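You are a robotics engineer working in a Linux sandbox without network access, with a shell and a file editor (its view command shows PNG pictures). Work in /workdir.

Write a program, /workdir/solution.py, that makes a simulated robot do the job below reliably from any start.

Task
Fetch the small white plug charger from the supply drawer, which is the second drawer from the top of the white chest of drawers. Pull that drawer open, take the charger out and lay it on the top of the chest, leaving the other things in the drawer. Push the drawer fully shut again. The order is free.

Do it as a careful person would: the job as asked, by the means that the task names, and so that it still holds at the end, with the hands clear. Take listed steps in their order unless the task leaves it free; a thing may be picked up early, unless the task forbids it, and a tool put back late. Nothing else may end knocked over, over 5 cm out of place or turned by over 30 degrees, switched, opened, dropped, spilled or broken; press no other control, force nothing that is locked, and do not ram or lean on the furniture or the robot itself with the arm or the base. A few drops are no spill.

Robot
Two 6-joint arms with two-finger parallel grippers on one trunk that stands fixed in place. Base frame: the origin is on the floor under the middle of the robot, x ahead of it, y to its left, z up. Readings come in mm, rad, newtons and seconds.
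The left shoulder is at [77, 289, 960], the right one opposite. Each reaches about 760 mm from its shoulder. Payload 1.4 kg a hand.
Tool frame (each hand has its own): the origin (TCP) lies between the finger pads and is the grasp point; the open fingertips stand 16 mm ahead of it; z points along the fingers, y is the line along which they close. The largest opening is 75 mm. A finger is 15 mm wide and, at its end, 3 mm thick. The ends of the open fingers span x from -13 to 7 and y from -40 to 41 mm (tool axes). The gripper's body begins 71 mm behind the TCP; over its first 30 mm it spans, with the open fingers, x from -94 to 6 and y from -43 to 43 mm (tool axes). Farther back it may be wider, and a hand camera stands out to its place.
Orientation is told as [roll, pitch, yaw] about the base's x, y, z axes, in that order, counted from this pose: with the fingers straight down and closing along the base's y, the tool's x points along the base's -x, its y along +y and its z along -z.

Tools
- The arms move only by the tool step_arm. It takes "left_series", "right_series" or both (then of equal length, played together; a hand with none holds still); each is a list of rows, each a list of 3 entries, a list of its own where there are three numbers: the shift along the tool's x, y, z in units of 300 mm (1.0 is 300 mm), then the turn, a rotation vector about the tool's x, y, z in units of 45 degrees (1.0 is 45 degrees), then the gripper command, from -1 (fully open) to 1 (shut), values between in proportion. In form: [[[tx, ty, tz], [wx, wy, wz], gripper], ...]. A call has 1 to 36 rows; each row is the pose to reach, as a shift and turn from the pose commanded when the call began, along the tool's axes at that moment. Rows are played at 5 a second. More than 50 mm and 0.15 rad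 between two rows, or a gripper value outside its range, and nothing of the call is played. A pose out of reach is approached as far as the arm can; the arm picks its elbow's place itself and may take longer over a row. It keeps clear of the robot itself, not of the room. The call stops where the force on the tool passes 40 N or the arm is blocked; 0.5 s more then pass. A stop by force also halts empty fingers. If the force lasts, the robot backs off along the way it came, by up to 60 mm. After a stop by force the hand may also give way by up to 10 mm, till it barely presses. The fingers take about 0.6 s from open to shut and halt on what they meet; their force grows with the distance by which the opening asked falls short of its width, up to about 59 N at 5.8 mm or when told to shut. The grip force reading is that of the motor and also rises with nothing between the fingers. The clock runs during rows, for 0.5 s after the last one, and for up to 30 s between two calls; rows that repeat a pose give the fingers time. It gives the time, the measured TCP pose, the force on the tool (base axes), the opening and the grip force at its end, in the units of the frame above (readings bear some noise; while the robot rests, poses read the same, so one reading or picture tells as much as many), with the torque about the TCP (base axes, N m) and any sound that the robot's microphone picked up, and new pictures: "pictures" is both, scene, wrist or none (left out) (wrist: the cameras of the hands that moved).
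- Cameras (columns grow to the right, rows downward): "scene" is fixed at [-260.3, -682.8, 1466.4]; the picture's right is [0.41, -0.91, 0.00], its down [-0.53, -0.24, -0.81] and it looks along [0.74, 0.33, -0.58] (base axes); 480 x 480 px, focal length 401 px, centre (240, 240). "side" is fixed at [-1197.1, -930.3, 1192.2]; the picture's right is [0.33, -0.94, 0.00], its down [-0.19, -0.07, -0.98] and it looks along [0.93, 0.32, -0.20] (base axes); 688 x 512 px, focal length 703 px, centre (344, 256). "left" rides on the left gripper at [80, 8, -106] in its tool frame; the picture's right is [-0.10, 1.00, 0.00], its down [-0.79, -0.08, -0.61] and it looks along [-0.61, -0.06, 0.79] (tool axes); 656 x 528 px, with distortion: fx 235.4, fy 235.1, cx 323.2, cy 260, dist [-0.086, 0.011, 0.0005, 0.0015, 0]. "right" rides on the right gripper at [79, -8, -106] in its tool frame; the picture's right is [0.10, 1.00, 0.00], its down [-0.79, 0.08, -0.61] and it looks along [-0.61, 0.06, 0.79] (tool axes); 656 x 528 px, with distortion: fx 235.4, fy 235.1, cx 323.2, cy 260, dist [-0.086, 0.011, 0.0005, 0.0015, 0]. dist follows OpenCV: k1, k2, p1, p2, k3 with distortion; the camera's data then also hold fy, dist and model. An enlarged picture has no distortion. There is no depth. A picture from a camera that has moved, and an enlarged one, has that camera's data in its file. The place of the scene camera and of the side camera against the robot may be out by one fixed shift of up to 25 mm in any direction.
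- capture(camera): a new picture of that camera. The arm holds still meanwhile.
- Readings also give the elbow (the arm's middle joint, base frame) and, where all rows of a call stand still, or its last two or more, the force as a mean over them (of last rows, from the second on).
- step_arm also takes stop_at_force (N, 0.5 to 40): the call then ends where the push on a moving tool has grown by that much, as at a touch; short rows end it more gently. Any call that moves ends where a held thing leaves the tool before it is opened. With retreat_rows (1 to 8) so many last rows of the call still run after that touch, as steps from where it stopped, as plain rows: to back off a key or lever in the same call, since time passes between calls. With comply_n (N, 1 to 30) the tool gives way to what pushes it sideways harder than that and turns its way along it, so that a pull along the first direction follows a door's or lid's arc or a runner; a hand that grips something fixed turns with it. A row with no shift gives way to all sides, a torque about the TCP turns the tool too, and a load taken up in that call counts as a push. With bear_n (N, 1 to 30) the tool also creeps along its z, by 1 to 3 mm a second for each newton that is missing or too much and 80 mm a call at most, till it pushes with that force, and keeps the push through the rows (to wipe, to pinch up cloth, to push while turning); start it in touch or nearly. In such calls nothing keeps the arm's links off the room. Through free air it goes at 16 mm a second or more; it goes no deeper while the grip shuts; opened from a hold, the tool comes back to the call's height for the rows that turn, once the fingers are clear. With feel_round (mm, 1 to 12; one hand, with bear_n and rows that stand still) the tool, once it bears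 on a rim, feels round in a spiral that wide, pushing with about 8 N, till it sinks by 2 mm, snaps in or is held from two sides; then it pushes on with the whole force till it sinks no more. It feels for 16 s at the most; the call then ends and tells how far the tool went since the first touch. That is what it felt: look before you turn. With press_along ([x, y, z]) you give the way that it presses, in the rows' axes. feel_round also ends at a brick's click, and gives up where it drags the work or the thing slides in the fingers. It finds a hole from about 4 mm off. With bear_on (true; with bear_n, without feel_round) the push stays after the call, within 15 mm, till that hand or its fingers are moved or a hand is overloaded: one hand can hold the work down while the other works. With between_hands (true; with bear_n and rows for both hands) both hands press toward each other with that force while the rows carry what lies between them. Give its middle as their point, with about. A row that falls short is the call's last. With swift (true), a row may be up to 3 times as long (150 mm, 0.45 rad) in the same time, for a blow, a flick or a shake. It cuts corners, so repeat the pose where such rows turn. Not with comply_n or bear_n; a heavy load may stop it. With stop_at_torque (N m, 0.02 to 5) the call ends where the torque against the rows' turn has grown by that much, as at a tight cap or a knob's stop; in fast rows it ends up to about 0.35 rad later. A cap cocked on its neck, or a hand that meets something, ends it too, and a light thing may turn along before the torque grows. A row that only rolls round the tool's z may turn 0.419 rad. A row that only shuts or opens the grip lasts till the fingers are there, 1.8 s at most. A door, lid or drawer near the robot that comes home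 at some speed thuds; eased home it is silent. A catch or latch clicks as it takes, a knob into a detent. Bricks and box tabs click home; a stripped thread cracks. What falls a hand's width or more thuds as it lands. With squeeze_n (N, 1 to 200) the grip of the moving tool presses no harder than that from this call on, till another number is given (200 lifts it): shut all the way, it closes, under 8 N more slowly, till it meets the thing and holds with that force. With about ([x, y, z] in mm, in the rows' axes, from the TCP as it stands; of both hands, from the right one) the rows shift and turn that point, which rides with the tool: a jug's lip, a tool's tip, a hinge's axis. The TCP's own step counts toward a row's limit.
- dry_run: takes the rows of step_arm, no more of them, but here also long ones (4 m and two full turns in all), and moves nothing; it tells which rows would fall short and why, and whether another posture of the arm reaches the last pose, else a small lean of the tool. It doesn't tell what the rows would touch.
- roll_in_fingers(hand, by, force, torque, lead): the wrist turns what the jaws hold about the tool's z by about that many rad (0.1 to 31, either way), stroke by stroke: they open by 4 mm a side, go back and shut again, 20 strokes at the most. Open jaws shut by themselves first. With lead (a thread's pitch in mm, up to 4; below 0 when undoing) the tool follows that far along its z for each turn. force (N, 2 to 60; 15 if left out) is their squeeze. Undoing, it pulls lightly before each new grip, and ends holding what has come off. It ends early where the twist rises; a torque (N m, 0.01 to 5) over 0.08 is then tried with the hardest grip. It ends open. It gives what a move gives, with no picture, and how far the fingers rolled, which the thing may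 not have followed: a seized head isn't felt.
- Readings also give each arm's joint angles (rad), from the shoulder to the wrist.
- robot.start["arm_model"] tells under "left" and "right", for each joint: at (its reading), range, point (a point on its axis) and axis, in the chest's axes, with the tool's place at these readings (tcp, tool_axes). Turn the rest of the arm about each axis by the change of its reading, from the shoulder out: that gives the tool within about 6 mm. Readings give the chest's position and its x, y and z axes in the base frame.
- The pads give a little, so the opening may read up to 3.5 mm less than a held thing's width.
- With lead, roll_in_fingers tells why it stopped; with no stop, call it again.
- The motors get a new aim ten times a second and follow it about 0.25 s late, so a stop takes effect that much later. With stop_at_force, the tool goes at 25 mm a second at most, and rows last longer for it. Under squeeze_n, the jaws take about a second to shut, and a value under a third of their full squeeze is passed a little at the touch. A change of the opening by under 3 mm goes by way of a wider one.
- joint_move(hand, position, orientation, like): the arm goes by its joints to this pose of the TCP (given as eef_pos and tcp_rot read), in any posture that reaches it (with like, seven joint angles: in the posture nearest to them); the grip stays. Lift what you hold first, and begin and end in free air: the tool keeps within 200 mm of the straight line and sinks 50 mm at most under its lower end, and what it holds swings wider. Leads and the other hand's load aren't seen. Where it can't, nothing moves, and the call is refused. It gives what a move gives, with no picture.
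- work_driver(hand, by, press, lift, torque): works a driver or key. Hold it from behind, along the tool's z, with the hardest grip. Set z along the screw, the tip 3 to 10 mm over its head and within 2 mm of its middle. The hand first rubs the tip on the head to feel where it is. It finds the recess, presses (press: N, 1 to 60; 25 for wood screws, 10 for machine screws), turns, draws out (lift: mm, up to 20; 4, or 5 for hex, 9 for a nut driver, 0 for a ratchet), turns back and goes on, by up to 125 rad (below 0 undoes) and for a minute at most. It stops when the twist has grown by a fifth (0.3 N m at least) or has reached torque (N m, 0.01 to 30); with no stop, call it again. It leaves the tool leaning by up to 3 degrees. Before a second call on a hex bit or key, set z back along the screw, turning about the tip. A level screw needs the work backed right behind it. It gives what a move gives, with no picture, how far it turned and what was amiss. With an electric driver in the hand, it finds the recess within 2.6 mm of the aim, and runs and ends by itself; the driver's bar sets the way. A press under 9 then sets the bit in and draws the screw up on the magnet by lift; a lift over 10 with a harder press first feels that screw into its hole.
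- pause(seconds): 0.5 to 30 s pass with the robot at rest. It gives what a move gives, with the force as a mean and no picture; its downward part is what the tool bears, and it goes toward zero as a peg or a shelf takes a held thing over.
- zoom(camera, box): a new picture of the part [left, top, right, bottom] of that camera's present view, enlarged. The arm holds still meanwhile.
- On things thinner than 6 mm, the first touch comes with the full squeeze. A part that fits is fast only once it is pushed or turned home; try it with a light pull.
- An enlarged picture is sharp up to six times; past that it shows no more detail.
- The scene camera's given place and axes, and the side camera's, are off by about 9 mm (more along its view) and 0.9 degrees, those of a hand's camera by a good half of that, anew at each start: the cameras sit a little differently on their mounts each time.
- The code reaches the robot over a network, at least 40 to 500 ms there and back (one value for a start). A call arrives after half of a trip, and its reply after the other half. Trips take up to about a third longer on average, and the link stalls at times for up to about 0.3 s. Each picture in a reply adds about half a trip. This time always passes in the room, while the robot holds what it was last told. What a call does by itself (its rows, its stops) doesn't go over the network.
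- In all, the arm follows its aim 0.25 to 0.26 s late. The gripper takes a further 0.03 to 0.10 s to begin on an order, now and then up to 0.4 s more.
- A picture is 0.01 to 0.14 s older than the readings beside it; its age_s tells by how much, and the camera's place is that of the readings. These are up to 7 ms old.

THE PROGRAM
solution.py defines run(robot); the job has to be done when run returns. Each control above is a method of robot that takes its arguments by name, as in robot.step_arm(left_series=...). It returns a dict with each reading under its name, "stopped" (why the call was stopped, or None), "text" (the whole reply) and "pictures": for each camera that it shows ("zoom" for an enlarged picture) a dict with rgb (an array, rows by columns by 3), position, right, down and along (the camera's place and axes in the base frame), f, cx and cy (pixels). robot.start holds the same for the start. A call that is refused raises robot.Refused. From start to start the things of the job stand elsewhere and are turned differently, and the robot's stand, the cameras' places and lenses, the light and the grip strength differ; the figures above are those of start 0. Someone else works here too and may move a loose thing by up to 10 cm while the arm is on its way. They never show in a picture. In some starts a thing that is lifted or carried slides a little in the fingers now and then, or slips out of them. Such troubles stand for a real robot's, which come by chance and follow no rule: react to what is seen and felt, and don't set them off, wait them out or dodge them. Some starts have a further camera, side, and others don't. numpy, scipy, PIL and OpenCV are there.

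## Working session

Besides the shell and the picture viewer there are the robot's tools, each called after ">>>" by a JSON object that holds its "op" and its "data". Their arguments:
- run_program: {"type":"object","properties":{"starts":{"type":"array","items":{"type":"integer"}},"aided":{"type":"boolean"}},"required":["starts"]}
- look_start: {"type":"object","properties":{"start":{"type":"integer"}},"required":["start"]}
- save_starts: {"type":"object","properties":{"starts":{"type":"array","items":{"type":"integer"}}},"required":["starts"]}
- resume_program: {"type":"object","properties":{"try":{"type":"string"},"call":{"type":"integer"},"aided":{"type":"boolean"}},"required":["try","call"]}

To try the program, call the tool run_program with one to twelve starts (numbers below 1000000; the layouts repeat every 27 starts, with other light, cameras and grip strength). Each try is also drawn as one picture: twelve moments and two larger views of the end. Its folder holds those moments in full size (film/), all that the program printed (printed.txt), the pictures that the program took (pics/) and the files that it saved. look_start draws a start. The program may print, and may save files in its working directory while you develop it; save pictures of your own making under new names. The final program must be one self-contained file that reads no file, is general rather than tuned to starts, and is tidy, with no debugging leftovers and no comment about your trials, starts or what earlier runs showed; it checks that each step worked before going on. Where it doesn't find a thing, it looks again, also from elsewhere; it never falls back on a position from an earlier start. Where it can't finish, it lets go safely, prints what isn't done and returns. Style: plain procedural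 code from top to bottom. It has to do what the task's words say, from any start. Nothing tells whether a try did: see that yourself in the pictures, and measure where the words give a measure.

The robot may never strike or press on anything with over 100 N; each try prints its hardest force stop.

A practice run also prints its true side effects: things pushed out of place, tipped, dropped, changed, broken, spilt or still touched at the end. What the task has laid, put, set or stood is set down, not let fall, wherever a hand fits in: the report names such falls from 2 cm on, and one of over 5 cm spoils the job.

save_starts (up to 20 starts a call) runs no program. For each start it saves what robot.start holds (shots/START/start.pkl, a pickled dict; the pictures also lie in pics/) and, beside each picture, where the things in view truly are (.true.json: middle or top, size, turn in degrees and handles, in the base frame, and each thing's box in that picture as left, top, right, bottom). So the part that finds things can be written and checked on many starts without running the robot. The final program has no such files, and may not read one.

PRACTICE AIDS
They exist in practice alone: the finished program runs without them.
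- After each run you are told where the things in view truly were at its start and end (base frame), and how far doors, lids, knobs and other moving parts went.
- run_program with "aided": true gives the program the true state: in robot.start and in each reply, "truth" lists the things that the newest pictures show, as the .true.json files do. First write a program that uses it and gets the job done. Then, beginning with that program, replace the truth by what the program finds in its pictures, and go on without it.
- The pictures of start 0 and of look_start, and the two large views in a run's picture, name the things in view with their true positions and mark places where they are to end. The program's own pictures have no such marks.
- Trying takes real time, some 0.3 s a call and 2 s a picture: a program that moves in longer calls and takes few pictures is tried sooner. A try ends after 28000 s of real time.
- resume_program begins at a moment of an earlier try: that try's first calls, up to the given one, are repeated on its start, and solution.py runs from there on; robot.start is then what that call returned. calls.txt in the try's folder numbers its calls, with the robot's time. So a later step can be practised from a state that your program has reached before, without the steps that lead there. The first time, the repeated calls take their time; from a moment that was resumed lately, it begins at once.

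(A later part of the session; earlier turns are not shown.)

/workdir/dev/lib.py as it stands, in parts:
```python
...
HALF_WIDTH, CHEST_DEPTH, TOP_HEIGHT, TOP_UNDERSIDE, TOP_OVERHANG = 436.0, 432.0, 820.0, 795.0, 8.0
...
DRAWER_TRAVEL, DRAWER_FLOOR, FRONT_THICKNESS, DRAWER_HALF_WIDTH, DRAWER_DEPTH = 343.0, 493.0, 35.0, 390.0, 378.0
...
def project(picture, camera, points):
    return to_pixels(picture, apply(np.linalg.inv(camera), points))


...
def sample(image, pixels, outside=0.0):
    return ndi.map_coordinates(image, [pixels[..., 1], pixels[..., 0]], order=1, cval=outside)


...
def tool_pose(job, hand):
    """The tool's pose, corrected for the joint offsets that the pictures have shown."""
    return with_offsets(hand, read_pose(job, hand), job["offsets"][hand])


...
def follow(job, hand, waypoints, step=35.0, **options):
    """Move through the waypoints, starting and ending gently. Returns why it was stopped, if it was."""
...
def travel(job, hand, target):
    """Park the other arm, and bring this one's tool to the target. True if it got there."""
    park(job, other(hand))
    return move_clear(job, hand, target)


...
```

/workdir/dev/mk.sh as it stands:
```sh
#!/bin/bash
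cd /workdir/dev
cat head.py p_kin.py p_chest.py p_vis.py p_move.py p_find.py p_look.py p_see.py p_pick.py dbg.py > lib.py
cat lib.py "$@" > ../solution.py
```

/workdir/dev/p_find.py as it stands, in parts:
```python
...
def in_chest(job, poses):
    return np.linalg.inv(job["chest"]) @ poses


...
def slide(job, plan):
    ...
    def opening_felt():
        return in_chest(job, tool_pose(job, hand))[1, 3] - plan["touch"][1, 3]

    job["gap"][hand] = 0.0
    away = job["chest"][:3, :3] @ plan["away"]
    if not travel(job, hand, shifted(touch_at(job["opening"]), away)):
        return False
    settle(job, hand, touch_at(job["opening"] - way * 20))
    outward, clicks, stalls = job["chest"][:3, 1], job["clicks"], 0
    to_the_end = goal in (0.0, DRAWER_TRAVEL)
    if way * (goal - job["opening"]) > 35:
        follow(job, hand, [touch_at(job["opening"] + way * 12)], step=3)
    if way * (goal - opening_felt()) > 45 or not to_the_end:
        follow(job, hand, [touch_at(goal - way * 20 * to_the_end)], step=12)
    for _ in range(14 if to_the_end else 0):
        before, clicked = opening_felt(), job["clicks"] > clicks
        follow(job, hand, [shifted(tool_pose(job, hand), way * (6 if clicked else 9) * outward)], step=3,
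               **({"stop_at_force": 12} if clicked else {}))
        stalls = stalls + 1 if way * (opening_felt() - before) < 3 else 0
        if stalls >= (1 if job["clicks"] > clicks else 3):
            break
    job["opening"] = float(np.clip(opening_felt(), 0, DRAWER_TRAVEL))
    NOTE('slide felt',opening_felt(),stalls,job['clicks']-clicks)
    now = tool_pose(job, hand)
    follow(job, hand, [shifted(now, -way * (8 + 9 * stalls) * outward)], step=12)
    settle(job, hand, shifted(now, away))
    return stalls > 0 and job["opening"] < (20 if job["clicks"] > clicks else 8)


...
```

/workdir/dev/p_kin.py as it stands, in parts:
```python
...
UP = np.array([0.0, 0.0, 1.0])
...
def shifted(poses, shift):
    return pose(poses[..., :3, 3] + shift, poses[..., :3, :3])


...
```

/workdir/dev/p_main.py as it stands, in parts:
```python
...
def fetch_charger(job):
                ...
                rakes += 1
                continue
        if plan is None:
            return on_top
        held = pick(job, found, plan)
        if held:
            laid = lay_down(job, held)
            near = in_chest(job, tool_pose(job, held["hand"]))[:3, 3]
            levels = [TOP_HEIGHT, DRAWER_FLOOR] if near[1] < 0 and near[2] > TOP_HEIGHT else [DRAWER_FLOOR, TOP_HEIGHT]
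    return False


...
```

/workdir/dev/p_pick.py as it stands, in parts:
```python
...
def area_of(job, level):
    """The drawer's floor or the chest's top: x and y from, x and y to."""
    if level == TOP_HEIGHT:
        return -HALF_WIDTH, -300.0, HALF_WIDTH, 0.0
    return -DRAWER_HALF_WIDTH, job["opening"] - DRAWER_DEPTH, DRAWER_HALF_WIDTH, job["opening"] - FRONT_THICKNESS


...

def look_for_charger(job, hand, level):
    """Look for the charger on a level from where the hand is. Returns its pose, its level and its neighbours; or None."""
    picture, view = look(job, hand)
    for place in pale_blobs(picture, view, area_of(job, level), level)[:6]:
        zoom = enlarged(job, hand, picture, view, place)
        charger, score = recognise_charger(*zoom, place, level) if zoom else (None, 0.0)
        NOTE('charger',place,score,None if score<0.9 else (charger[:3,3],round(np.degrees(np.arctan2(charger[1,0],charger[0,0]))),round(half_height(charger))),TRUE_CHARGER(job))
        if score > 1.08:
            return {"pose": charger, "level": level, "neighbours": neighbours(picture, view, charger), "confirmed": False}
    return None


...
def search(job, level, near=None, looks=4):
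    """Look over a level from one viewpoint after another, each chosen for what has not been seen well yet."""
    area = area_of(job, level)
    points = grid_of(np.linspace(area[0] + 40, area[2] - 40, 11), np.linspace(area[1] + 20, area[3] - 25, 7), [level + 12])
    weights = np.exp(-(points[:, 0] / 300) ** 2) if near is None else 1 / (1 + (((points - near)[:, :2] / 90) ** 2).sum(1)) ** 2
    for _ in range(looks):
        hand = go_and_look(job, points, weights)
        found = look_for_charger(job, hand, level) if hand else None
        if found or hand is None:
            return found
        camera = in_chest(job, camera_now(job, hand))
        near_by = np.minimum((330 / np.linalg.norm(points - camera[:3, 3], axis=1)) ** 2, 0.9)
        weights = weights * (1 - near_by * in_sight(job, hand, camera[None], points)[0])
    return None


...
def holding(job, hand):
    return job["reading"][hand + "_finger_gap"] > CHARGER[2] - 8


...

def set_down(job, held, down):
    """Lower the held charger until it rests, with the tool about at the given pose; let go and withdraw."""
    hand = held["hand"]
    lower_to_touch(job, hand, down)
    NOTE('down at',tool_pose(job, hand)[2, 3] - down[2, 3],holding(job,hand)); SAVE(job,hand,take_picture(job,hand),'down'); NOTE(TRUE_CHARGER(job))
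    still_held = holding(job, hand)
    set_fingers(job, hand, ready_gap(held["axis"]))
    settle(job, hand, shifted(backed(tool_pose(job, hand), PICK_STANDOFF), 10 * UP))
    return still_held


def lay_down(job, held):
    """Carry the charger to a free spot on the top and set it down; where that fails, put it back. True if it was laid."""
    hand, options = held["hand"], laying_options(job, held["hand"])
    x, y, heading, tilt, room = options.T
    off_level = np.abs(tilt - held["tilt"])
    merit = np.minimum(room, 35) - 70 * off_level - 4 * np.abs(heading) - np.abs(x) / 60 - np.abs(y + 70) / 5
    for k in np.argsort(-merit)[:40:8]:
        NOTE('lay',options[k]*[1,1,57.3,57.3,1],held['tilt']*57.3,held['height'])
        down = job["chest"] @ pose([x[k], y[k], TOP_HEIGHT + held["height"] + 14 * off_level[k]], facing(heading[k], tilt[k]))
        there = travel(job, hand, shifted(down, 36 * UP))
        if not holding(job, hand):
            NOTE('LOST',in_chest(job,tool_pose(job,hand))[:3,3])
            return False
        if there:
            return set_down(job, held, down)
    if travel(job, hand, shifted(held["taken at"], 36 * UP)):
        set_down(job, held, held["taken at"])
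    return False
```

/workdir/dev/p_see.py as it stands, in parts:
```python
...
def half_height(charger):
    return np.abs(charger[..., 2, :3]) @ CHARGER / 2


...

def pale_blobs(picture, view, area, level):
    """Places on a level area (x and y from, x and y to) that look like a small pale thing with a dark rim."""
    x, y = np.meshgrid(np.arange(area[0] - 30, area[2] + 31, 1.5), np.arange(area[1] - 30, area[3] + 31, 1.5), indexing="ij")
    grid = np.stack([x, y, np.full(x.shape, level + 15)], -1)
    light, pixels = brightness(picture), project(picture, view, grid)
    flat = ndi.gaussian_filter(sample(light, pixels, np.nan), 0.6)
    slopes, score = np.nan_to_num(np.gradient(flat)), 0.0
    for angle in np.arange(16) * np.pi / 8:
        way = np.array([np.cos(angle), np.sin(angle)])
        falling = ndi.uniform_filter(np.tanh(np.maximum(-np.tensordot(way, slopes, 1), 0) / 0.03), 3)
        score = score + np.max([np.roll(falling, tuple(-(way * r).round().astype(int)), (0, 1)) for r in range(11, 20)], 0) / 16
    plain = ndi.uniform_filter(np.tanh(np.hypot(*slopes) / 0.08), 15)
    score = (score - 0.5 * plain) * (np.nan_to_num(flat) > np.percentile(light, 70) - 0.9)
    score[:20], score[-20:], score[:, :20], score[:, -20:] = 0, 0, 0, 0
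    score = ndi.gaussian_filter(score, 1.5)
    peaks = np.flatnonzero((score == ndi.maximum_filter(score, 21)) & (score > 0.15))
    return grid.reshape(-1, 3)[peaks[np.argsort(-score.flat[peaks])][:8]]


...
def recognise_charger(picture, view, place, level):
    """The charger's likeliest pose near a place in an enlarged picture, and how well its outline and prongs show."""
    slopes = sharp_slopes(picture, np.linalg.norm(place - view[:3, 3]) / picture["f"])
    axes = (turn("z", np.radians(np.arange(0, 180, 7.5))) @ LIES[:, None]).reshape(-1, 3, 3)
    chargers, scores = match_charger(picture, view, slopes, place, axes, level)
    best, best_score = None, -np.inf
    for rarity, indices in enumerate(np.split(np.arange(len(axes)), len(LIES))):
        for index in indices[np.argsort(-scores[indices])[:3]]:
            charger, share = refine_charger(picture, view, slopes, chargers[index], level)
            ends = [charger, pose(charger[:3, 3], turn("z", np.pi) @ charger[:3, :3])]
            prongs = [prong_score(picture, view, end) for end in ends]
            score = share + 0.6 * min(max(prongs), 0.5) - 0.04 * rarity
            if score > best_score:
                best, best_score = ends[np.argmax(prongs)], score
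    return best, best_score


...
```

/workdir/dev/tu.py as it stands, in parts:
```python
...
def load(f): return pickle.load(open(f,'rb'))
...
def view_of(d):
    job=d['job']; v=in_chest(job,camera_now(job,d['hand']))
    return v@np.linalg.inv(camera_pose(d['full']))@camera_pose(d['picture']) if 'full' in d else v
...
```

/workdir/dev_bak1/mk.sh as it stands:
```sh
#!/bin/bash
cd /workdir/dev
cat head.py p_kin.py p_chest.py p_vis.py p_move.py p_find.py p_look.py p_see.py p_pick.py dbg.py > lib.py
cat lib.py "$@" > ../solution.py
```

```bash
cd /workdir/dev; python3 - <<'E'
s=open('p_see.py').read()
s=s.replace('''def pale_blobs(picture, view, area, level):
    """Places on a level area (x and y from, x and y to) that look like a small pale thing with a dark rim."""''','''def pale_blobs(picture, view, area, level, near):
    """Places on a level area (x and y from, x and y to) that look like a small pale thing with a dark rim, the
    likeliest first; near is where it is expected, or None."""''')
s=s.replace('''    return grid.reshape(-1, 3)[peaks[np.argsort(-score.flat[peaks])][:8]]
''','''    places = grid.reshape(-1, 3)[peaks]
    tint = sample(ndi.gaussian_filter(np.ptp(np.log(picture["rgb"] + 8.0), axis=2), 2), project(picture, view, places))
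    distance = 0.0 if near is None else np.linalg.norm((places - near)[:, :2], axis=1)
    return places[np.argsort(distance / 800 + np.maximum(tint - 0.3, 0) - score.flat[peaks])]
''')
s=s.replace('''            score = share + 0.6 * min(max(prongs), 0.5) - 0.04 * rarity
''','''            hover = abs(charger[2, 3] - half_height(charger) - level)
            score = share + 0.6 * min(max(prongs), 0.5) - 0.04 * rarity - max(hover - 7, 0) / 35
''')
open('p_see.py','w').write(s)
s=open('p_pick.py').read()
s=s.replace('def look_for_charger(job, hand, level):','def look_for_charger(job, hand, level, near):')
s=s.replace('pale_blobs(picture, view, area_of(job, level), level)[:6]','pale_blobs(picture, view, area_of(job, level), level, near)[:6]')
s=s.replace('look_for_charger(job, hand, level) if','look_for_charger(job, hand, level, near) if')
open('p_pick.py','w').write(s)
E
./mk.sh p_main.py; python3 - <<'E'
from tu import *
for n in (23,30,37):
    d=load(f'../runs/016_start16/{n}_look.pkl'); print(pale_blobs(d['picture'],view_of(d),area_of(d['job'],TOP_HEIGHT),TOP_HEIGHT,None)[:3,:2].tolist(),pale_blobs(d['picture'],view_of(d),area_of(d['job'],TOP_HEIGHT),TOP_HEIGHT,np.array([150,-50,900]))[:2,:2].tolist())
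E
```

```text
[[152.0, -66.0], [408.5, -250.5], [-2.5, -165.0]] [[152.0, -66.0], [135.5, -4.5]]
[[152.0, -63.0], [0.5, -163.5], [407.0, -247.5]] [[152.0, -63.0], [137.0, -3.0]]
[[150.5, -66.0], [-38.5, -256.5], [413.0, -222.0]] [[150.5, -66.0], [128.0, -9.0]]
```

>>> {"op": "run_program", "data": {"starts": [17,18,19,20,21,22,23,24,25,26], "aided": true}}

```text
start 17: the program ran to its end; ended at 187 s after 79 calls; force stops 0; side effects: none; picture: runs/017_start17/film.png
truly, at the start (base frame, mm): second white chest drawer middle [526.0, -314.0, 527.0], slid to 0.0 (shut 0.0, open 343.0); white chest top top [573.0, -361.0, 820.0], turned -135.0 degrees; tea towel middle [327.0, -467.0, 823.0], its own corners [[465.0, -437.0, 821.0], [461.0, -431.0, 823.0], [456.0, -438.0, 824.0], [457.0, -442.0, 825.0]], 27% lying open; measuring jug middle [551.0, -325.0, 892.0], turned -115.0 degrees; top white chest drawer middle [527.0, -315.0, 696.0], slid to 0.0 (shut 0.0, open 343.0); mug middle [410.0, -665.0, 867.0], turned 175.0 degrees
truly, at the end (base frame, mm): second white chest drawer middle [526.0, -314.0, 527.0], slid to -0.0 (shut 0.0, open 343.0); plug charger middle [536.0, -172.0, 832.0], turned -173.0 degrees; white chest top top [573.0, -361.0, 820.0], turned -135.0 degrees; tea towel middle [327.0, -467.0, 823.0], its own corners [[465.0, -437.0, 821.0], [461.0, -431.0, 823.0], [456.0, -438.0, 824.0], [457.0, -442.0, 825.0]], 27% lying open; measuring jug middle [551.0, -325.0, 892.0], turned -115.0 degrees; mug middle [410.0, -665.0, 867.0], turned 175.0 degrees; top white chest drawer middle [527.0, -315.0, 696.0], slid to 0.0 (shut 0.0, open 343.0)
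truly, parts that move: second white chest drawer slides from 0 (shut) to 343 (open) mm: 0 at the start, 0 to 343 on the way, -0 at the end; top white chest drawer slides from 0 (shut) to 343 (open) mm: 0 at the start, 0 to 0 on the way, 0 at the end; third white chest drawer slides from 0 (shut) to 343 (open) mm: 0 at the start, 0 to 0 on the way, 0 at the end

start 18: the program ran to its end; ended at 240 s after 87 calls; force stops 0; side effects: none; picture: runs/017_start18/film.png
truly, at the start (base frame, mm): second white chest drawer middle [526.0, -314.0, 527.0], slid to 0.0 (shut 0.0, open 343.0); white chest top top [573.0, -361.0, 820.0], turned -135.0 degrees; measuring jug middle [551.0, -325.0, 892.0], turned -115.0 degrees; tea towel middle [327.0, -467.0, 823.0], its own corners [[465.0, -437.0, 821.0], [461.0, -431.0, 823.0], [456.0, -438.0, 824.0], [457.0, -442.0, 825.0]], 27% lying open; top white chest drawer middle [527.0, -315.0, 696.0], slid to 0.0 (shut 0.0, open 343.0)
truly, at the end (base frame, mm): second white chest drawer middle [526.0, -314.0, 527.0], slid to -0.0 (shut 0.0, open 343.0); plug charger middle [583.0, -118.0, 832.0], turned 169.0 degrees; white chest top top [573.0, -361.0, 820.0], turned -135.0 degrees; tea towel middle [327.0, -467.0, 823.0], its own corners [[465.0, -437.0, 821.0], [461.0, -431.0, 823.0], [456.0, -438.0, 824.0], [457.0, -442.0, 825.0]], 27% lying open; measuring jug middle [551.0, -325.0, 892.0], turned -115.0 degrees; mug middle [410.0, -665.0, 867.0], turned 175.0 degrees; top white chest drawer middle [527.0, -315.0, 696.0], slid to 0.0 (shut 0.0, open 343.0)
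truly, parts that move: second white chest drawer slides from 0 (shut) to 343 (open) mm: 0 at the start, 0 to 343 on the way, -0 at the end; top white chest drawer slides from 0 (shut) to 343 (open) mm: 0 at the start, 0 to 0 on the way, 0 at the end; third white chest drawer slides from 0 (shut) to 343 (open) mm: 0 at the start, 0 to 0 on the way, 0 at the end; bottom white chest drawer slides from 0 (shut) to 343 (open) mm: 0 at the start, 0 to 0 on the way, 0 at the end

start 19: the program ran to its end; ended at 239 s after 97 calls; force stops 0; side effects: none; picture: runs/017_start19/film.png
truly, at the start (base frame, mm): second white chest drawer middle [526.0, -314.0, 527.0], slid to 0.0 (shut 0.0, open 343.0); white chest top top [573.0, -361.0, 820.0], turned -135.0 degrees; measuring jug middle [551.0, -325.0, 892.0], turned -115.0 degrees; tea towel middle [327.0, -467.0, 823.0], its own corners [[465.0, -437.0, 821.0], [461.0, -431.0, 823.0], [456.0, -438.0, 824.0], [457.0, -442.0, 825.0]], 27% lying open; top white chest drawer middle [527.0, -315.0, 696.0], slid to 0.0 (shut 0.0, open 343.0)
truly, at the end (base frame, mm): second white chest drawer middle [526.0, -314.0, 527.0], slid to -0.0 (shut 0.0, open 343.0); plug charger middle [566.0, -140.0, 832.0], turned 170.0 degrees; white chest top top [573.0, -361.0, 820.0], turned -135.0 degrees; tea towel middle [327.0, -467.0, 823.0], its own corners [[465.0, -437.0, 821.0], [461.0, -431.0, 823.0], [456.0, -438.0, 824.0], [457.0, -442.0, 825.0]], 27% lying open; measuring jug middle [551.0, -325.0, 892.0], turned -115.0 degrees; mug middle [410.0, -665.0, 867.0], turned 175.0 degrees; top white chest drawer middle [527.0, -315.0, 696.0], slid to 0.0 (shut 0.0, open 343.0)
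truly, parts that move: second white chest drawer slides from 0 (shut) to 343 (open) mm: 0 at the start, 0 to 343 on the way, -0 at the end; top white chest drawer slides from 0 (shut) to 343 (open) mm: 0 at the start, 0 to 0 on the way, 0 at the end; third white chest drawer slides from 0 (shut) to 343 (open) mm: 0 at the start, 0 to 0 on the way, 0 at the end; bottom white chest drawer slides from 0 (shut) to 343 (open) mm: 0 at the start, 0 to 0 on the way, 0 at the end

start 20: the program ran to its end; ended at 276 s after 118 calls; force stops 0; side effects: none; picture: runs/017_start20/film.png
truly, at the start (base frame, mm): second white chest drawer middle [491.0, -349.0, 527.0], slid to 0.0 (shut 0.0, open 343.0); white chest top top [538.0, -397.0, 820.0], turned -135.0 degrees; measuring jug middle [516.0, -361.0, 892.0], turned -115.0 degrees; tea towel middle [291.0, -503.0, 823.0], its own corners [[430.0, -472.0, 821.0], [426.0, -467.0, 823.0], [420.0, -474.0, 824.0], [421.0, -477.0, 825.0]], 27% lying open; top white chest drawer middle [491.0, -350.0, 696.0], slid to 0.0 (shut 0.0, open 343.0)
truly, at the end (base frame, mm): second white chest drawer middle [491.0, -349.0, 527.0], slid to -0.0 (shut 0.0, open 343.0); plug charger middle [508.0, -208.0, 832.0], turned -139.0 degrees; white chest top top [538.0, -397.0, 820.0], turned -135.0 degrees; tea towel middle [291.0, -503.0, 823.0], its own corners [[430.0, -472.0, 821.0], [426.0, -467.0, 823.0], [420.0, -474.0, 824.0], [421.0, -477.0, 825.0]], 27% lying open; measuring jug middle [516.0, -361.0, 892.0], turned -115.0 degrees; top white chest drawer middle [491.0, -350.0, 696.0], slid to 0.0 (shut 0.0, open 343.0); mug middle [375.0, -700.0, 867.0], turned 175.0 degrees
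truly, parts that move: second white chest drawer slides from 0 (shut) to 343 (open) mm: 0 at the start, 0 to 343 on the way, -0 at the end; top white chest drawer slides from 0 (shut) to 343 (open) mm: 0 at the start, 0 to 0 on the way, 0 at the end; third white chest drawer slides from 0 (shut) to 343 (open) mm: 0 at the start, 0 to 0 on the way, 0 at the end; bottom white chest drawer slides from 0 (shut) to 343 (open) mm: 0 at the start, 0 to 0 on the way, 0 at the end

start 21: the program ran to its end; ended at 171 s after 70 calls; force stops 0; side effects: none; picture: runs/017_start21/film.png
truly, at the start (base frame, mm): second white chest drawer middle [526.0, -314.0, 527.0], slid to 0.0 (shut 0.0, open 343.0); white chest top top [573.0, -361.0, 820.0], turned -135.0 degrees; measuring jug middle [551.0, -325.0, 892.0], turned -115.0 degrees; tea towel middle [327.0, -467.0, 823.0], its own corners [[465.0, -437.0, 821.0], [461.0, -431.0, 823.0], [456.0, -438.0, 824.0], [457.0, -442.0, 825.0]], 27% lying open; top white chest drawer middle [527.0, -315.0, 696.0], slid to 0.0 (shut 0.0, open 343.0)
truly, at the end (base frame, mm): second white chest drawer middle [526.0, -314.0, 527.0], slid to -0.0 (shut 0.0, open 343.0); plug charger middle [539.0, -167.0, 832.0], turned -173.0 degrees; white chest top top [573.0, -361.0, 820.0], turned -135.0 degrees; tea towel middle [327.0, -467.0, 823.0], its own corners [[465.0, -437.0, 821.0], [461.0, -431.0, 823.0], [456.0, -438.0, 824.0], [457.0, -442.0, 825.0]], 27% lying open; measuring jug middle [551.0, -325.0, 892.0], turned -115.0 degrees; mug middle [410.0, -665.0, 867.0], turned 175.0 degrees; top white chest drawer middle [527.0, -315.0, 696.0], slid to 0.0 (shut 0.0, open 343.0)
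truly, parts that move: second white chest drawer slides from 0 (shut) to 343 (open) mm: 0 at the start, 0 to 343 on the way, -0 at the end; top white chest drawer slides from 0 (shut) to 343 (open) mm: 0 at the start, 0 to 0 on the way, 0 at the end; third white chest drawer slides from 0 (shut) to 343 (open) mm: 0 at the start, 0 to 0 on the way, 0 at the end

start 22: the program ran to its end; ended at 185 s after 78 calls; force stops 0; side effects: none; picture: runs/017_start22/film.png
truly, at the start (base frame, mm): second white chest drawer middle [526.0, -314.0, 527.0], slid to 0.0 (shut 0.0, open 343.0); white chest top top [573.0, -361.0, 820.0], turned -135.0 degrees; measuring jug middle [551.0, -325.0, 892.0], turned -115.0 degrees; tea towel middle [327.0, -467.0, 823.0], its own corners [[465.0, -437.0, 821.0], [461.0, -431.0, 823.0], [456.0, -438.0, 824.0], [457.0, -442.0, 825.0]], 27% lying open; top white chest drawer middle [527.0, -315.0, 696.0], slid to 0.0 (shut 0.0, open 343.0)
truly, at the end (base frame, mm): second white chest drawer middle [526.0, -314.0, 527.0], slid to -0.0 (shut 0.0, open 343.0); plug charger middle [564.0, -147.0, 832.0], turned -172.0 degrees; white chest top top [573.0, -361.0, 820.0], turned -135.0 degrees; tea towel middle [327.0, -467.0, 823.0], its own corners [[465.0, -437.0, 821.0], [461.0, -431.0, 823.0], [456.0, -438.0, 824.0], [457.0, -442.0, 825.0]], 27% lying open; measuring jug middle [551.0, -325.0, 892.0], turned -115.0 degrees; mug middle [410.0, -665.0, 867.0], turned 175.0 degrees; top white chest drawer middle [527.0, -315.0, 696.0], slid to -0.0 (shut 0.0, open 343.0)
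truly, parts that move: second white chest drawer slides from 0 (shut) to 343 (open) mm: 0 at the start, 0 to 343 on the way, -0 at the end; top white chest drawer slides from 0 (shut) to 343 (open) mm: 0 at the start, 0 to 0 on the way, -0 at the end; third white chest drawer slides from 0 (shut) to 343 (open) mm: 0 at the start, 0 to 0 on the way, 0 at the end; bottom white chest drawer slides from 0 (shut) to 343 (open) mm: 0 at the start, 0 to 0 on the way, 0 at the end

start 23: the program ran to its end; ended at 195 s after 71 calls; force stops 1, the hardest at 40 N; side effects: none; picture: runs/017_start23/film.png
truly, at the start (base frame, mm): second white chest drawer middle [491.0, -349.0, 527.0], slid to 0.0 (shut 0.0, open 343.0); white chest top top [538.0, -397.0, 820.0], turned -135.0 degrees; measuring jug middle [516.0, -361.0, 892.0], turned -115.0 degrees; tea towel middle [291.0, -503.0, 823.0], its own corners [[430.0, -472.0, 821.0], [426.0, -467.0, 823.0], [420.0, -474.0, 824.0], [421.0, -477.0, 825.0]], 27% lying open; top white chest drawer middle [491.0, -350.0, 696.0], slid to 0.0 (shut 0.0, open 343.0); mug middle [375.0, -700.0, 867.0], turned 175.0 degrees; long grain rice box middle [742.0, -304.0, 905.0], turned -130.0 degrees
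truly, at the end (base frame, mm): second white chest drawer middle [491.0, -349.0, 527.0], slid to -0.0 (shut 0.0, open 343.0); plug charger middle [582.0, -180.0, 832.0], turned -45.0 degrees; white chest top top [538.0, -397.0, 820.0], turned -135.0 degrees; measuring jug middle [516.0, -361.0, 892.0], turned -115.0 degrees; tea towel middle [291.0, -503.0, 823.0], its own corners [[430.0, -472.0, 821.0], [426.0, -467.0, 823.0], [420.0, -474.0, 824.0], [421.0, -477.0, 825.0]], 27% lying open
truly, parts that move: second white chest drawer slides from 0 (shut) to 343 (open) mm: 0 at the start, 0 to 342.9 on the way, -0 at the end; top white chest drawer slides from 0 (shut) to 343 (open) mm: 0 at the start, 0 to 0 on the way, -0 at the end; third white chest drawer slides from 0 (shut) to 343 (open) mm: 0 at the start, 0 to 0 on the way, 0 at the end; bottom white chest drawer slides from 0 (shut) to 343 (open) mm: 0 at the start, 0 to 0 on the way, 0 at the end

start 24: the program ran to its end; ended at 175 s after 69 calls; force stops 0; side effects: none; picture: runs/017_start24/film.png
truly, at the start (base frame, mm): second white chest drawer middle [526.0, -314.0, 527.0], slid to 0.0 (shut 0.0, open 343.0); white chest top top [573.0, -361.0, 820.0], turned -135.0 degrees; tea towel middle [327.0, -467.0, 823.0], its own corners [[465.0, -437.0, 821.0], [461.0, -431.0, 823.0], [456.0, -438.0, 824.0], [457.0, -442.0, 825.0]], 27% lying open; measuring jug middle [551.0, -325.0, 892.0], turned -115.0 degrees; top white chest drawer middle [527.0, -315.0, 696.0], slid to 0.0 (shut 0.0, open 343.0); mug middle [410.0, -665.0, 867.0], turned 175.0 degrees
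truly, at the end (base frame, mm): second white chest drawer middle [526.0, -314.0, 527.0], slid to -0.0 (shut 0.0, open 343.0); plug charger middle [586.0, -130.0, 832.0], turned 24.0 degrees; white chest top top [573.0, -361.0, 820.0], turned -135.0 degrees; tea towel middle [327.0, -467.0, 823.0], its own corners [[465.0, -437.0, 821.0], [461.0, -431.0, 823.0], [456.0, -438.0, 824.0], [457.0, -442.0, 825.0]], 27% lying open; measuring jug middle [551.0, -325.0, 892.0], turned -115.0 degrees; mug middle [410.0, -665.0, 867.0], turned 175.0 degrees; top white chest drawer middle [527.0, -315.0, 696.0], slid to 0.0 (shut 0.0, open 343.0)
truly, parts that move: second white chest drawer slides from 0 (shut) to 343 (open) mm: 0 at the start, 0 to 343 on the way, -0 at the end; top white chest drawer slides from 0 (shut) to 343 (open) mm: 0 at the start, 0 to 0 on the way, 0 at the end; third white chest drawer slides from 0 (shut) to 343 (open) mm: 0 at the start, 0 to 0 on the way, 0 at the end; bottom white chest drawer slides from 0 (shut) to 343 (open) mm: 0 at the start, 0 to 0 on the way, 0 at the end

start 25: the program ran to its end; ended at 166 s after 71 calls; force stops 0; side effects: none; picture: runs/017_start25/film.png
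truly, at the start (base frame, mm): second white chest drawer middle [526.0, -314.0, 527.0], slid to 0.0 (shut 0.0, open 343.0); white chest top top [573.0, -361.0, 820.0], turned -135.0 degrees; measuring jug middle [551.0, -325.0, 892.0], turned -115.0 degrees; tea towel middle [327.0, -467.0, 823.0], its own corners [[465.0, -437.0, 821.0], [461.0, -431.0, 823.0], [456.0, -438.0, 824.0], [457.0, -442.0, 825.0]], 27% lying open; top white chest drawer middle [527.0, -315.0, 696.0], slid to 0.0 (shut 0.0, open 343.0)
truly, at the end (base frame, mm): second white chest drawer middle [526.0, -314.0, 527.0], slid to -0.0 (shut 0.0, open 343.0); plug charger middle [538.0, -167.0, 832.0], turned -173.0 degrees; white chest top top [573.0, -361.0, 820.0], turned -135.0 degrees; tea towel middle [327.0, -467.0, 823.0], its own corners [[465.0, -437.0, 821.0], [461.0, -431.0, 823.0], [456.0, -438.0, 824.0], [457.0, -442.0, 825.0]], 27% lying open; measuring jug middle [551.0, -325.0, 892.0], turned -115.0 degrees; mug middle [410.0, -665.0, 867.0], turned 175.0 degrees; top white chest drawer middle [527.0, -315.0, 696.0], slid to 0.0 (shut 0.0, open 343.0)
truly, parts that move: second white chest drawer slides from 0 (shut) to 343 (open) mm: 0 at the start, 0 to 342.9 on the way, -0 at the end; top white chest drawer slides from 0 (shut) to 343 (open) mm: 0 at the start, 0 to 0 on the way, 0 at the end; third white chest drawer slides from 0 (shut) to 343 (open) mm: 0 at the start, 0 to 0 on the way, 0 at the end

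start 26: the program ran to its end; ended at 227 s after 85 calls; force stops 0; side effects: none; picture: runs/017_start26/film.png
truly, at the start (base frame, mm): second white chest drawer middle [526.0, -314.0, 527.0], slid to 0.0 (shut 0.0, open 343.0); white chest top top [573.0, -361.0, 820.0], turned -135.0 degrees; measuring jug middle [551.0, -325.0, 892.0], turned -115.0 degrees; tea towel middle [327.0, -467.0, 823.0], its own corners [[465.0, -437.0, 821.0], [461.0, -431.0, 823.0], [456.0, -438.0, 824.0], [457.0, -442.0, 825.0]], 27% lying open; top white chest drawer middle [527.0, -315.0, 696.0], slid to 0.0 (shut 0.0, open 343.0)
truly, at the end (base frame, mm): second white chest drawer middle [526.0, -314.0, 527.0], slid to -0.0 (shut 0.0, open 343.0); plug charger middle [556.0, -142.0, 832.0], turned 170.0 degrees; white chest top top [573.0, -361.0, 820.0], turned -135.0 degrees; tea towel middle [327.0, -467.0, 823.0], its own corners [[465.0, -437.0, 821.0], [461.0, -431.0, 823.0], [456.0, -438.0, 824.0], [457.0, -442.0, 825.0]], 27% lying open; measuring jug middle [551.0, -325.0, 892.0], turned -115.0 degrees; mug middle [410.0, -665.0, 867.0], turned 175.0 degrees; top white chest drawer middle [527.0, -315.0, 696.0], slid to 0.0 (shut 0.0, open 343.0)
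truly, parts that move: second white chest drawer slides from 0 (shut) to 343 (open) mm: 0 at the start, 0 to 343 on the way, -0 at the end; top white chest drawer slides from 0 (shut) to 343 (open) mm: 0 at the start, 0 to 0 on the way, 0 at the end; third white chest drawer slides from 0 (shut) to 343 (open) mm: 0 at the start, 0 to 0 on the way, 0 at the end; bottom white chest drawer slides from 0 (shut) to 343 (open) mm: 0 at the start, 0 to 0 on the way, 0 at the end
```

```bash
cd /workdir/dev; cat ../runs/017_*/printed.txt; grep -n -B7 -A3 "passed its limit" ../runs/017_start23/log.txt | cut -c1-200; for s in ../runs/017_*; do echo "$s: $(grep -c '^rake ' $s/log.txt) rakes, $(grep -c '^gripped' $s/log.txt) grips, $(grep -c 'NO PATH\|NOT THERE' $s/log.txt) nopath, $(grep -c LOST $s/log.txt) lost, $(grep -c '^charger' $s/log.txt) zooms; $(grep '^slide felt' $s/log.txt | tr '\n' ';') $(grep '^down at' -A1 $s/log.txt | tr '\n' ' ')"; done
```

```text
56-  l t168.2 n1 [344.5 380.7 599.7] err [-0.4 -0.3 -0.3] 0.1 F [-2.2, 0.7, -2.3] gap 0.1  
57-  l t171.3 n13 [345.2 358.4 596.5] err [-6.6  7.1 -3.5] 2.2 F [-5.3, 3.8, 1.0] gap 0.1  
58-  l t174.9 n15 [343.7 204.8 593.2] err [-9.8  8.1 -5.1] 3.2 F [-6.6, 4.7, 7.9] gap 0.1  
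59-  l t178.3 n14 [343.7  49.5 595.6] err [-9.1  7.7 -4.4] 2.8 F [-7.3, 6.1, 1.8] gap 0.1  
60-  l t180.1 n6 [343.7  42.5 596.2] err [-1.4  1.4  0.6] 0.3 F [-8.7, 7.4, 2.1] gap 0.1  
61-  l t181.9 n6 [343.   24.9 602.6] err [ 5.4 -6.7  6.4] 1.6 F [-7.1, 5.4, 2.6] gap 0.1  
62-  l t183.7 n6 [342.1  16.7 609. ] err [-1.2 -0.1  6.4] 1.2 F [-14.4, 9.5, 8.2] gap 0.1  ['heard: click']
63:  l t184.9 n5 [342.4  21.  604.5] err [-6.9  7.6 -4.5] 1.5 F [0.2, 0.9, 0.6] gap 0.1 row 4 (left hand): the force on the tool passed its limit at 40 N (the readings are from after the stop); the co
64-slide felt 3.34 1 1
65-  l t186.3 n4 [339.2  37.8 599.9] err [-2.1 -2.3 -4.6] 0.3 F [9.1, -4.4, -6.0] gap 0.1  ['stops so far: 1, the hardest at 40 N']
66-  l t187.7 n4 [343.3  56.2 603.4] err [ 0.6  0.8 -1.2] 0.5 F [5.9, -3.9, -3.7] gap 0.1  ['stops so far: 1, the hardest at 40 N']
../runs/017_start17: 0 rakes, 1 grips, 0 nopath, 0 lost, 2 zooms; slide felt 2.44 1 1; down at 1.79 True (([116.4, -57.5, 833. ]), 142.0, 5) 
../runs/017_start18: 1 rakes, 1 grips, 0 nopath, 0 lost, 3 zooms; slide felt 3.6 1 1; down at 0.58 True (([185.6, -60.2, 834. ]), 124.0, 13) 
../runs/017_start19: 2 rakes, 1 grips, 0 nopath, 0 lost, 4 zooms; slide felt 3.2 1 1; down at -2.42 True (([157.5, -61.6, 834. ]), 125.0, 13) 
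../runs/017_start20: 1 rakes, 1 grips, 0 nopath, 0 lost, 3 zooms; slide felt 3.02 1 1; down at -1.15 True (([124. , -59.4, 833. ]), 176.0, 6) 
../runs/017_start21: 0 rakes, 1 grips, 0 nopath, 0 lost, 2 zooms; slide felt 0.67 1 1; down at 2.93 True (([120.6, -57.5, 832. ]), 142.0, 0) 
../runs/017_start22: 0 rakes, 1 grips, 0 nopath, 0 lost, 2 zooms; slide felt 4.73 1 1; down at 2.43 True (([153.2, -60.3, 835. ]), 142.0, 12) 
../runs/017_start23: 0 rakes, 1 grips, 0 nopath, 0 lost, 2 zooms; slide felt 3.34 1 1; down at 0.51 True (([183.8, -77.5, 832. ]), -90.0, 2) 
../runs/017_start24: 0 rakes, 1 grips, 0 nopath, 0 lost, 2 zooms; slide felt -0.35 1 1; down at -0.78 True (([164.3, -56.2, 836. ]), -20.0, 7) 
../runs/017_start25: 0 rakes, 1 grips, 0 nopath, 0 lost, 2 zooms; slide felt 2.25 1 1; down at 0.08 True (([119.9, -56.8, 832. ]), 142.0, 1) 
../runs/017_start26: 1 rakes, 1 grips, 0 nopath, 0 lost, 3 zooms; slide felt 4.24 1 1; down at -0.37 True (([150.3, -57.4, 834. ]), 124.0, 12) 
```

```bash
cd /workdir/dev; for s in ../runs/01[4-7]_*; do grep -B1 -A1 "heard: click" $s/log.txt | tail -3 | python3 -c "
import sys,re
o=[]
for l in sys.stdin:
    m=re.findall(r'\[([^\]]*)\]',l)
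    if len(m)<3: continue
    p=[float(x) for x in m[0].split()]; F=[float(x) for x in m[2].split(',')]
    o.append('y %.1f z %.0f F %.0f'%(p[1],p[2],-F[0]*.707+F[1]*.707))
print('$s'[8:],' | '.join(o))"; done; grep -h "heard" ../runs/01[4-7]_*/log.txt | grep -o "heard: [a-z, ]*" | sort | uniq -c
```

```text
014_start13 y 48.0 z 506 F 6 | y 22.0 z 505 F 1 | y 21.6 z 503 F 2
014_start2 y 46.2 z 556 F 4 | y 20.6 z 555 F 1 | y 19.9 z 554 F -1
014_start4 y 47.3 z 560 F 7 | y 20.6 z 559 F 1 | y 20.8 z 556 F -0
014_start6 y 40.1 z 598 F -1 | y 21.4 z 602 F -0 | y 21.8 z 602 F -1
015_start13 y 45.9 z 507 F 5 | y 22.1 z 505 F 1 | y 22.3 z 504 F 0
015_start2 y 48.6 z 563 F 6 | y 20.5 z 554 F -0 | y 19.5 z 552 F 1
015_start6 y 53.1 z 610 F 2 | y 33.3 z 612 F -2 | y 22.9 z 614 F -3
015_start9 y 48.7 z 595 F 9 | y 20.0 z 598 F -2 | y 20.3 z 597 F -4
016_start11 y 36.5 z 591 F 12 | y 18.3 z 600 F 3 | y 16.0 z 600 F 26
016_start12 y 32.8 z 591 F 9 | y 18.2 z 600 F 13 | y 17.4 z 597 F 22
016_start14 y 28.9 z 597 F 8 | y 17.6 z 606 F 15 | y 22.3 z 598 F 4
016_start15 y 30.6 z 557 F 4 | y 19.2 z 558 F 1 | y 17.1 z 558 F 9
016_start16 y 31.4 z 557 F 3 | y 18.2 z 560 F 3 | y 17.5 z 560 F 8
016_start6 y 27.4 z 594 F 8 | y 15.8 z 602 F 12 | y 14.3 z 597 F 16
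017_start17 y 28.2 z 594 F 7 | y 17.6 z 604 F 20 | y 20.3 z 601 F -3
017_start18 y 34.5 z 592 F 10 | y 17.7 z 602 F 15 | y 21.5 z 599 F 1
017_start19 y 37.0 z 595 F 10 | y 19.3 z 604 F 7 | y 21.1 z 602 F 1
017_start20 y 38.0 z 596 F 9 | y 18.8 z 605 F 4 | y 20.9 z 603 F 0
017_start21 y 35.7 z 589 F 11 | y 15.6 z 599 F 9 | y 18.5 z 597 F 1
017_start22 y 38.3 z 594 F 9 | y 19.9 z 604 F 7 | y 22.6 z 601 F -0
017_start23 y 24.9 z 603 F 9 | y 16.7 z 609 F 17 | y 21.0 z 604 F 0
017_start24 y 31.6 z 589 F 9 | y 13.9 z 600 F 11 | y 17.5 z 597 F 6
017_start25 y 24.7 z 598 F 7 | y 17.0 z 602 F 19 | y 20.1 z 597 F -4
017_start26 y 41.6 z 594 F 11 | y 21.7 z 603 F 6 | y 22.1 z 603 F -1
     24 heard: click
      1 heard: thud
```

```bash
cd /workdir/dev; python3 - <<'E'
s=open('p_find.py').read()
old=s[s.index('        stalls = stalls + 1 if way'):s.index('    job["opening"] = float(np.clip(opening_felt()')]
new='''        clicked, pressing = job["clicks"] > clicks, outward @ job["reading"][hand + "_wrist_force"] > 14
        stalls = stalls + 1 if way * (opening_felt() - before) < 3 or clicked and pressing else 0
        if stalls >= (1 if clicked else 3):
            break
'''
s=s.replace(old,new)
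s=s.replace('''        before, clicked = opening_felt(), job["clicks"] > clicks
        follow(job, hand, [shifted(tool_pose(job, hand), way * (6 if clicked else 9) * outward)], step=3,
               **({"stop_at_force": 12} if clicked else {}))
''','''        before, gentle = opening_felt(), {"stop_at_force": 12} if clicked else {}
        follow(job, hand, [shifted(tool_pose(job, hand), way * (6 if clicked else 9) * outward)], step=3, **gentle)
''')
s=s.replace('''    outward, clicks, stalls = job["chest"][:3, 1], job["clicks"], 0
''','''    outward, clicks, clicked, stalls = job["chest"][:3, 1], job["clicks"], False, 0
''')
s=s.replace('''(20 if job["clicks"] > clicks else 8)''','''(20 if clicked else 8)''')
open('p_find.py','w').write(s)
s=open('p_pick.py').read()
old=s[s.index('    if travel(job, hand, shifted(held["taken at"], 36 * UP)):'):]
new='''    travel(job, hand, shifted(held["taken at"], 36 * UP))
    now = tool_pose(job, hand)
    if holding(job, hand):
        set_down(job, held, shifted(now, (level_under(job, hand) + held["height"] - now[2, 3]) * UP))
    return False
'''
s=s.replace(old,new)
s=s.replace('''def set_down(job, held, down):''','''def level_under(job, hand):
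    _, y, z = in_chest(job, tool_pose(job, hand))[:3, 3]
    return TOP_HEIGHT if y < 0 and z > TOP_HEIGHT else DRAWER_FLOOR


def set_down(job, held, down):''')
open('p_pick.py','w').write(s)
s=open('p_main.py').read()
s=s.replace('''            levels = [TOP_HEIGHT, DRAWER_FLOOR] if near[1] < 0 and near[2] > TOP_HEIGHT else [DRAWER_FLOOR, TOP_HEIGHT]
''','''            levels = sorted((DRAWER_FLOOR, TOP_HEIGHT), key=lambda level: level != level_under(job, held["hand"]))
''')
open('p_main.py','w').write(s)
E
./mk.sh p_main.py
cat > t_hist.py <<'E'
import sys,re,glob
import numpy as np
for r in sys.argv[1:]:
  for f in sorted(glob.glob(f'../runs/{r}/log.txt')):
    out=[];last=None
    for l in open(f):
        if l.startswith('  '): continue
        m=re.search(r'\(\(\[([^\]]*)\]\), (-?[\d.]+), (\d+)\)\s*$',l)
        if not m: continue
        p=np.array([float(x) for x in m[1].split(',')])
        if last is None or np.linalg.norm(p-last)>8: out.append('%s(%d %d %d y%d t%s)'%(re.sub(r'\W','',l.split()[0])[:3] if l[0]!='(' else 'dn',*p,float(m[2]),m[3]))
        last=p
    print(f[8:-8].replace('_start',':'),' '.join(out))
E
python3 t_hist.py '01[4-7]*'
```

```text
014:13 cha(155 10 505 y-50 t0) tou(160 5 505 y-50 t0) aga(209 20 505 y-47 t0) dra(163 10 505 y-47 t0) cha(124 38 505 y-44 t0) gri(160 36 505 y15 t0) dn(182 -68 837 y-86 t16)
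014:2 cha(-16 47 505 y86 t0)
014:4 cha(139 85 505 y-82 t0) dn(183 -60 838 y-55 t13)
014:6 cha(20 3 505 y65 t0) dra(24 51 505 y66 t0) cha(-16 107 505 y100 t180) aga(42 91 505 y100 t180) dn(151 -51 833 y159 t175)
015:13 cha(155 10 505 y-50 t0) rak(100 65 505 y-50 t0) dn(180 -72 832 y-92 t1)
015:2 cha(-16 47 505 y86 t0) dn(188 -64 833 y141 t7)
015:6 cha(20 3 505 y65 t0) rak(35 57 505 y65 t0) cha(186 -126 832 y-33 t0)
015:9 cha(62 42 505 y-14 t0) dn(158 -56 839 y-71 t15)
016:11 cha(156 3 505 y1 t0) rak(86 35 505 y0 t0) dn(155 -60 843 y-55 t22) cha(156 -59 832 y-58 t0)
016:12 cha(46 119 505 y-19 t0) dn(125 -55 832 y-39 t0)
016:14 cha(15 44 505 y-75 t0) rak(-3 113 505 y-76 t0) dn(153 -47 835 y-4 t6)
016:15 cha(79 189 505 y-88 t0) dn(180 -56 834 y159 t16)
016:16 cha(-41 70 505 y87 t0) dn(155 -63 834 y125 t9)
016:6 cha(20 3 505 y65 t0) rak(37 61 505 y66 t0) dn(189 -64 832 y124 t2)
017:17 cha(-39 104 505 y101 t0) dn(116 -57 833 y142 t5)
017:18 cha(93 8 505 y161 t0) rak(91 86 505 y161 t0) dn(185 -60 834 y124 t13)
017:19 cha(76 -14 505 y98 t0) rak(59 25 505 y98 t0) cha(52 30 505 y98 t0) rak(49 105 505 y96 t0) dn(157 -61 834 y125 t13)
017:20 cha(40 -1 505 y-177 t0) rak(35 77 505 y-175 t0) dn(124 -59 833 y176 t6)
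017:21 cha(-26 122 505 y171 t0) dn(120 -57 832 y142 t0)
017:22 cha(97 35 505 y145 t0) dn(153 -60 835 y142 t12)
017:23 cha(-28 48 505 y-82 t0) dn(183 -77 832 y-90 t2)
017:24 cha(24 83 505 y-122 t0) dn(164 -56 836 y-20 t7)
017:25 cha(59 158 505 y-126 t0) dn(119 -56 832 y142 t1)
017:26 cha(86 10 505 y176 t0) rak(85 85 505 y176 t0) cha(75 86 505 y175 t0) dn(150 -57 834 y124 t12)
```

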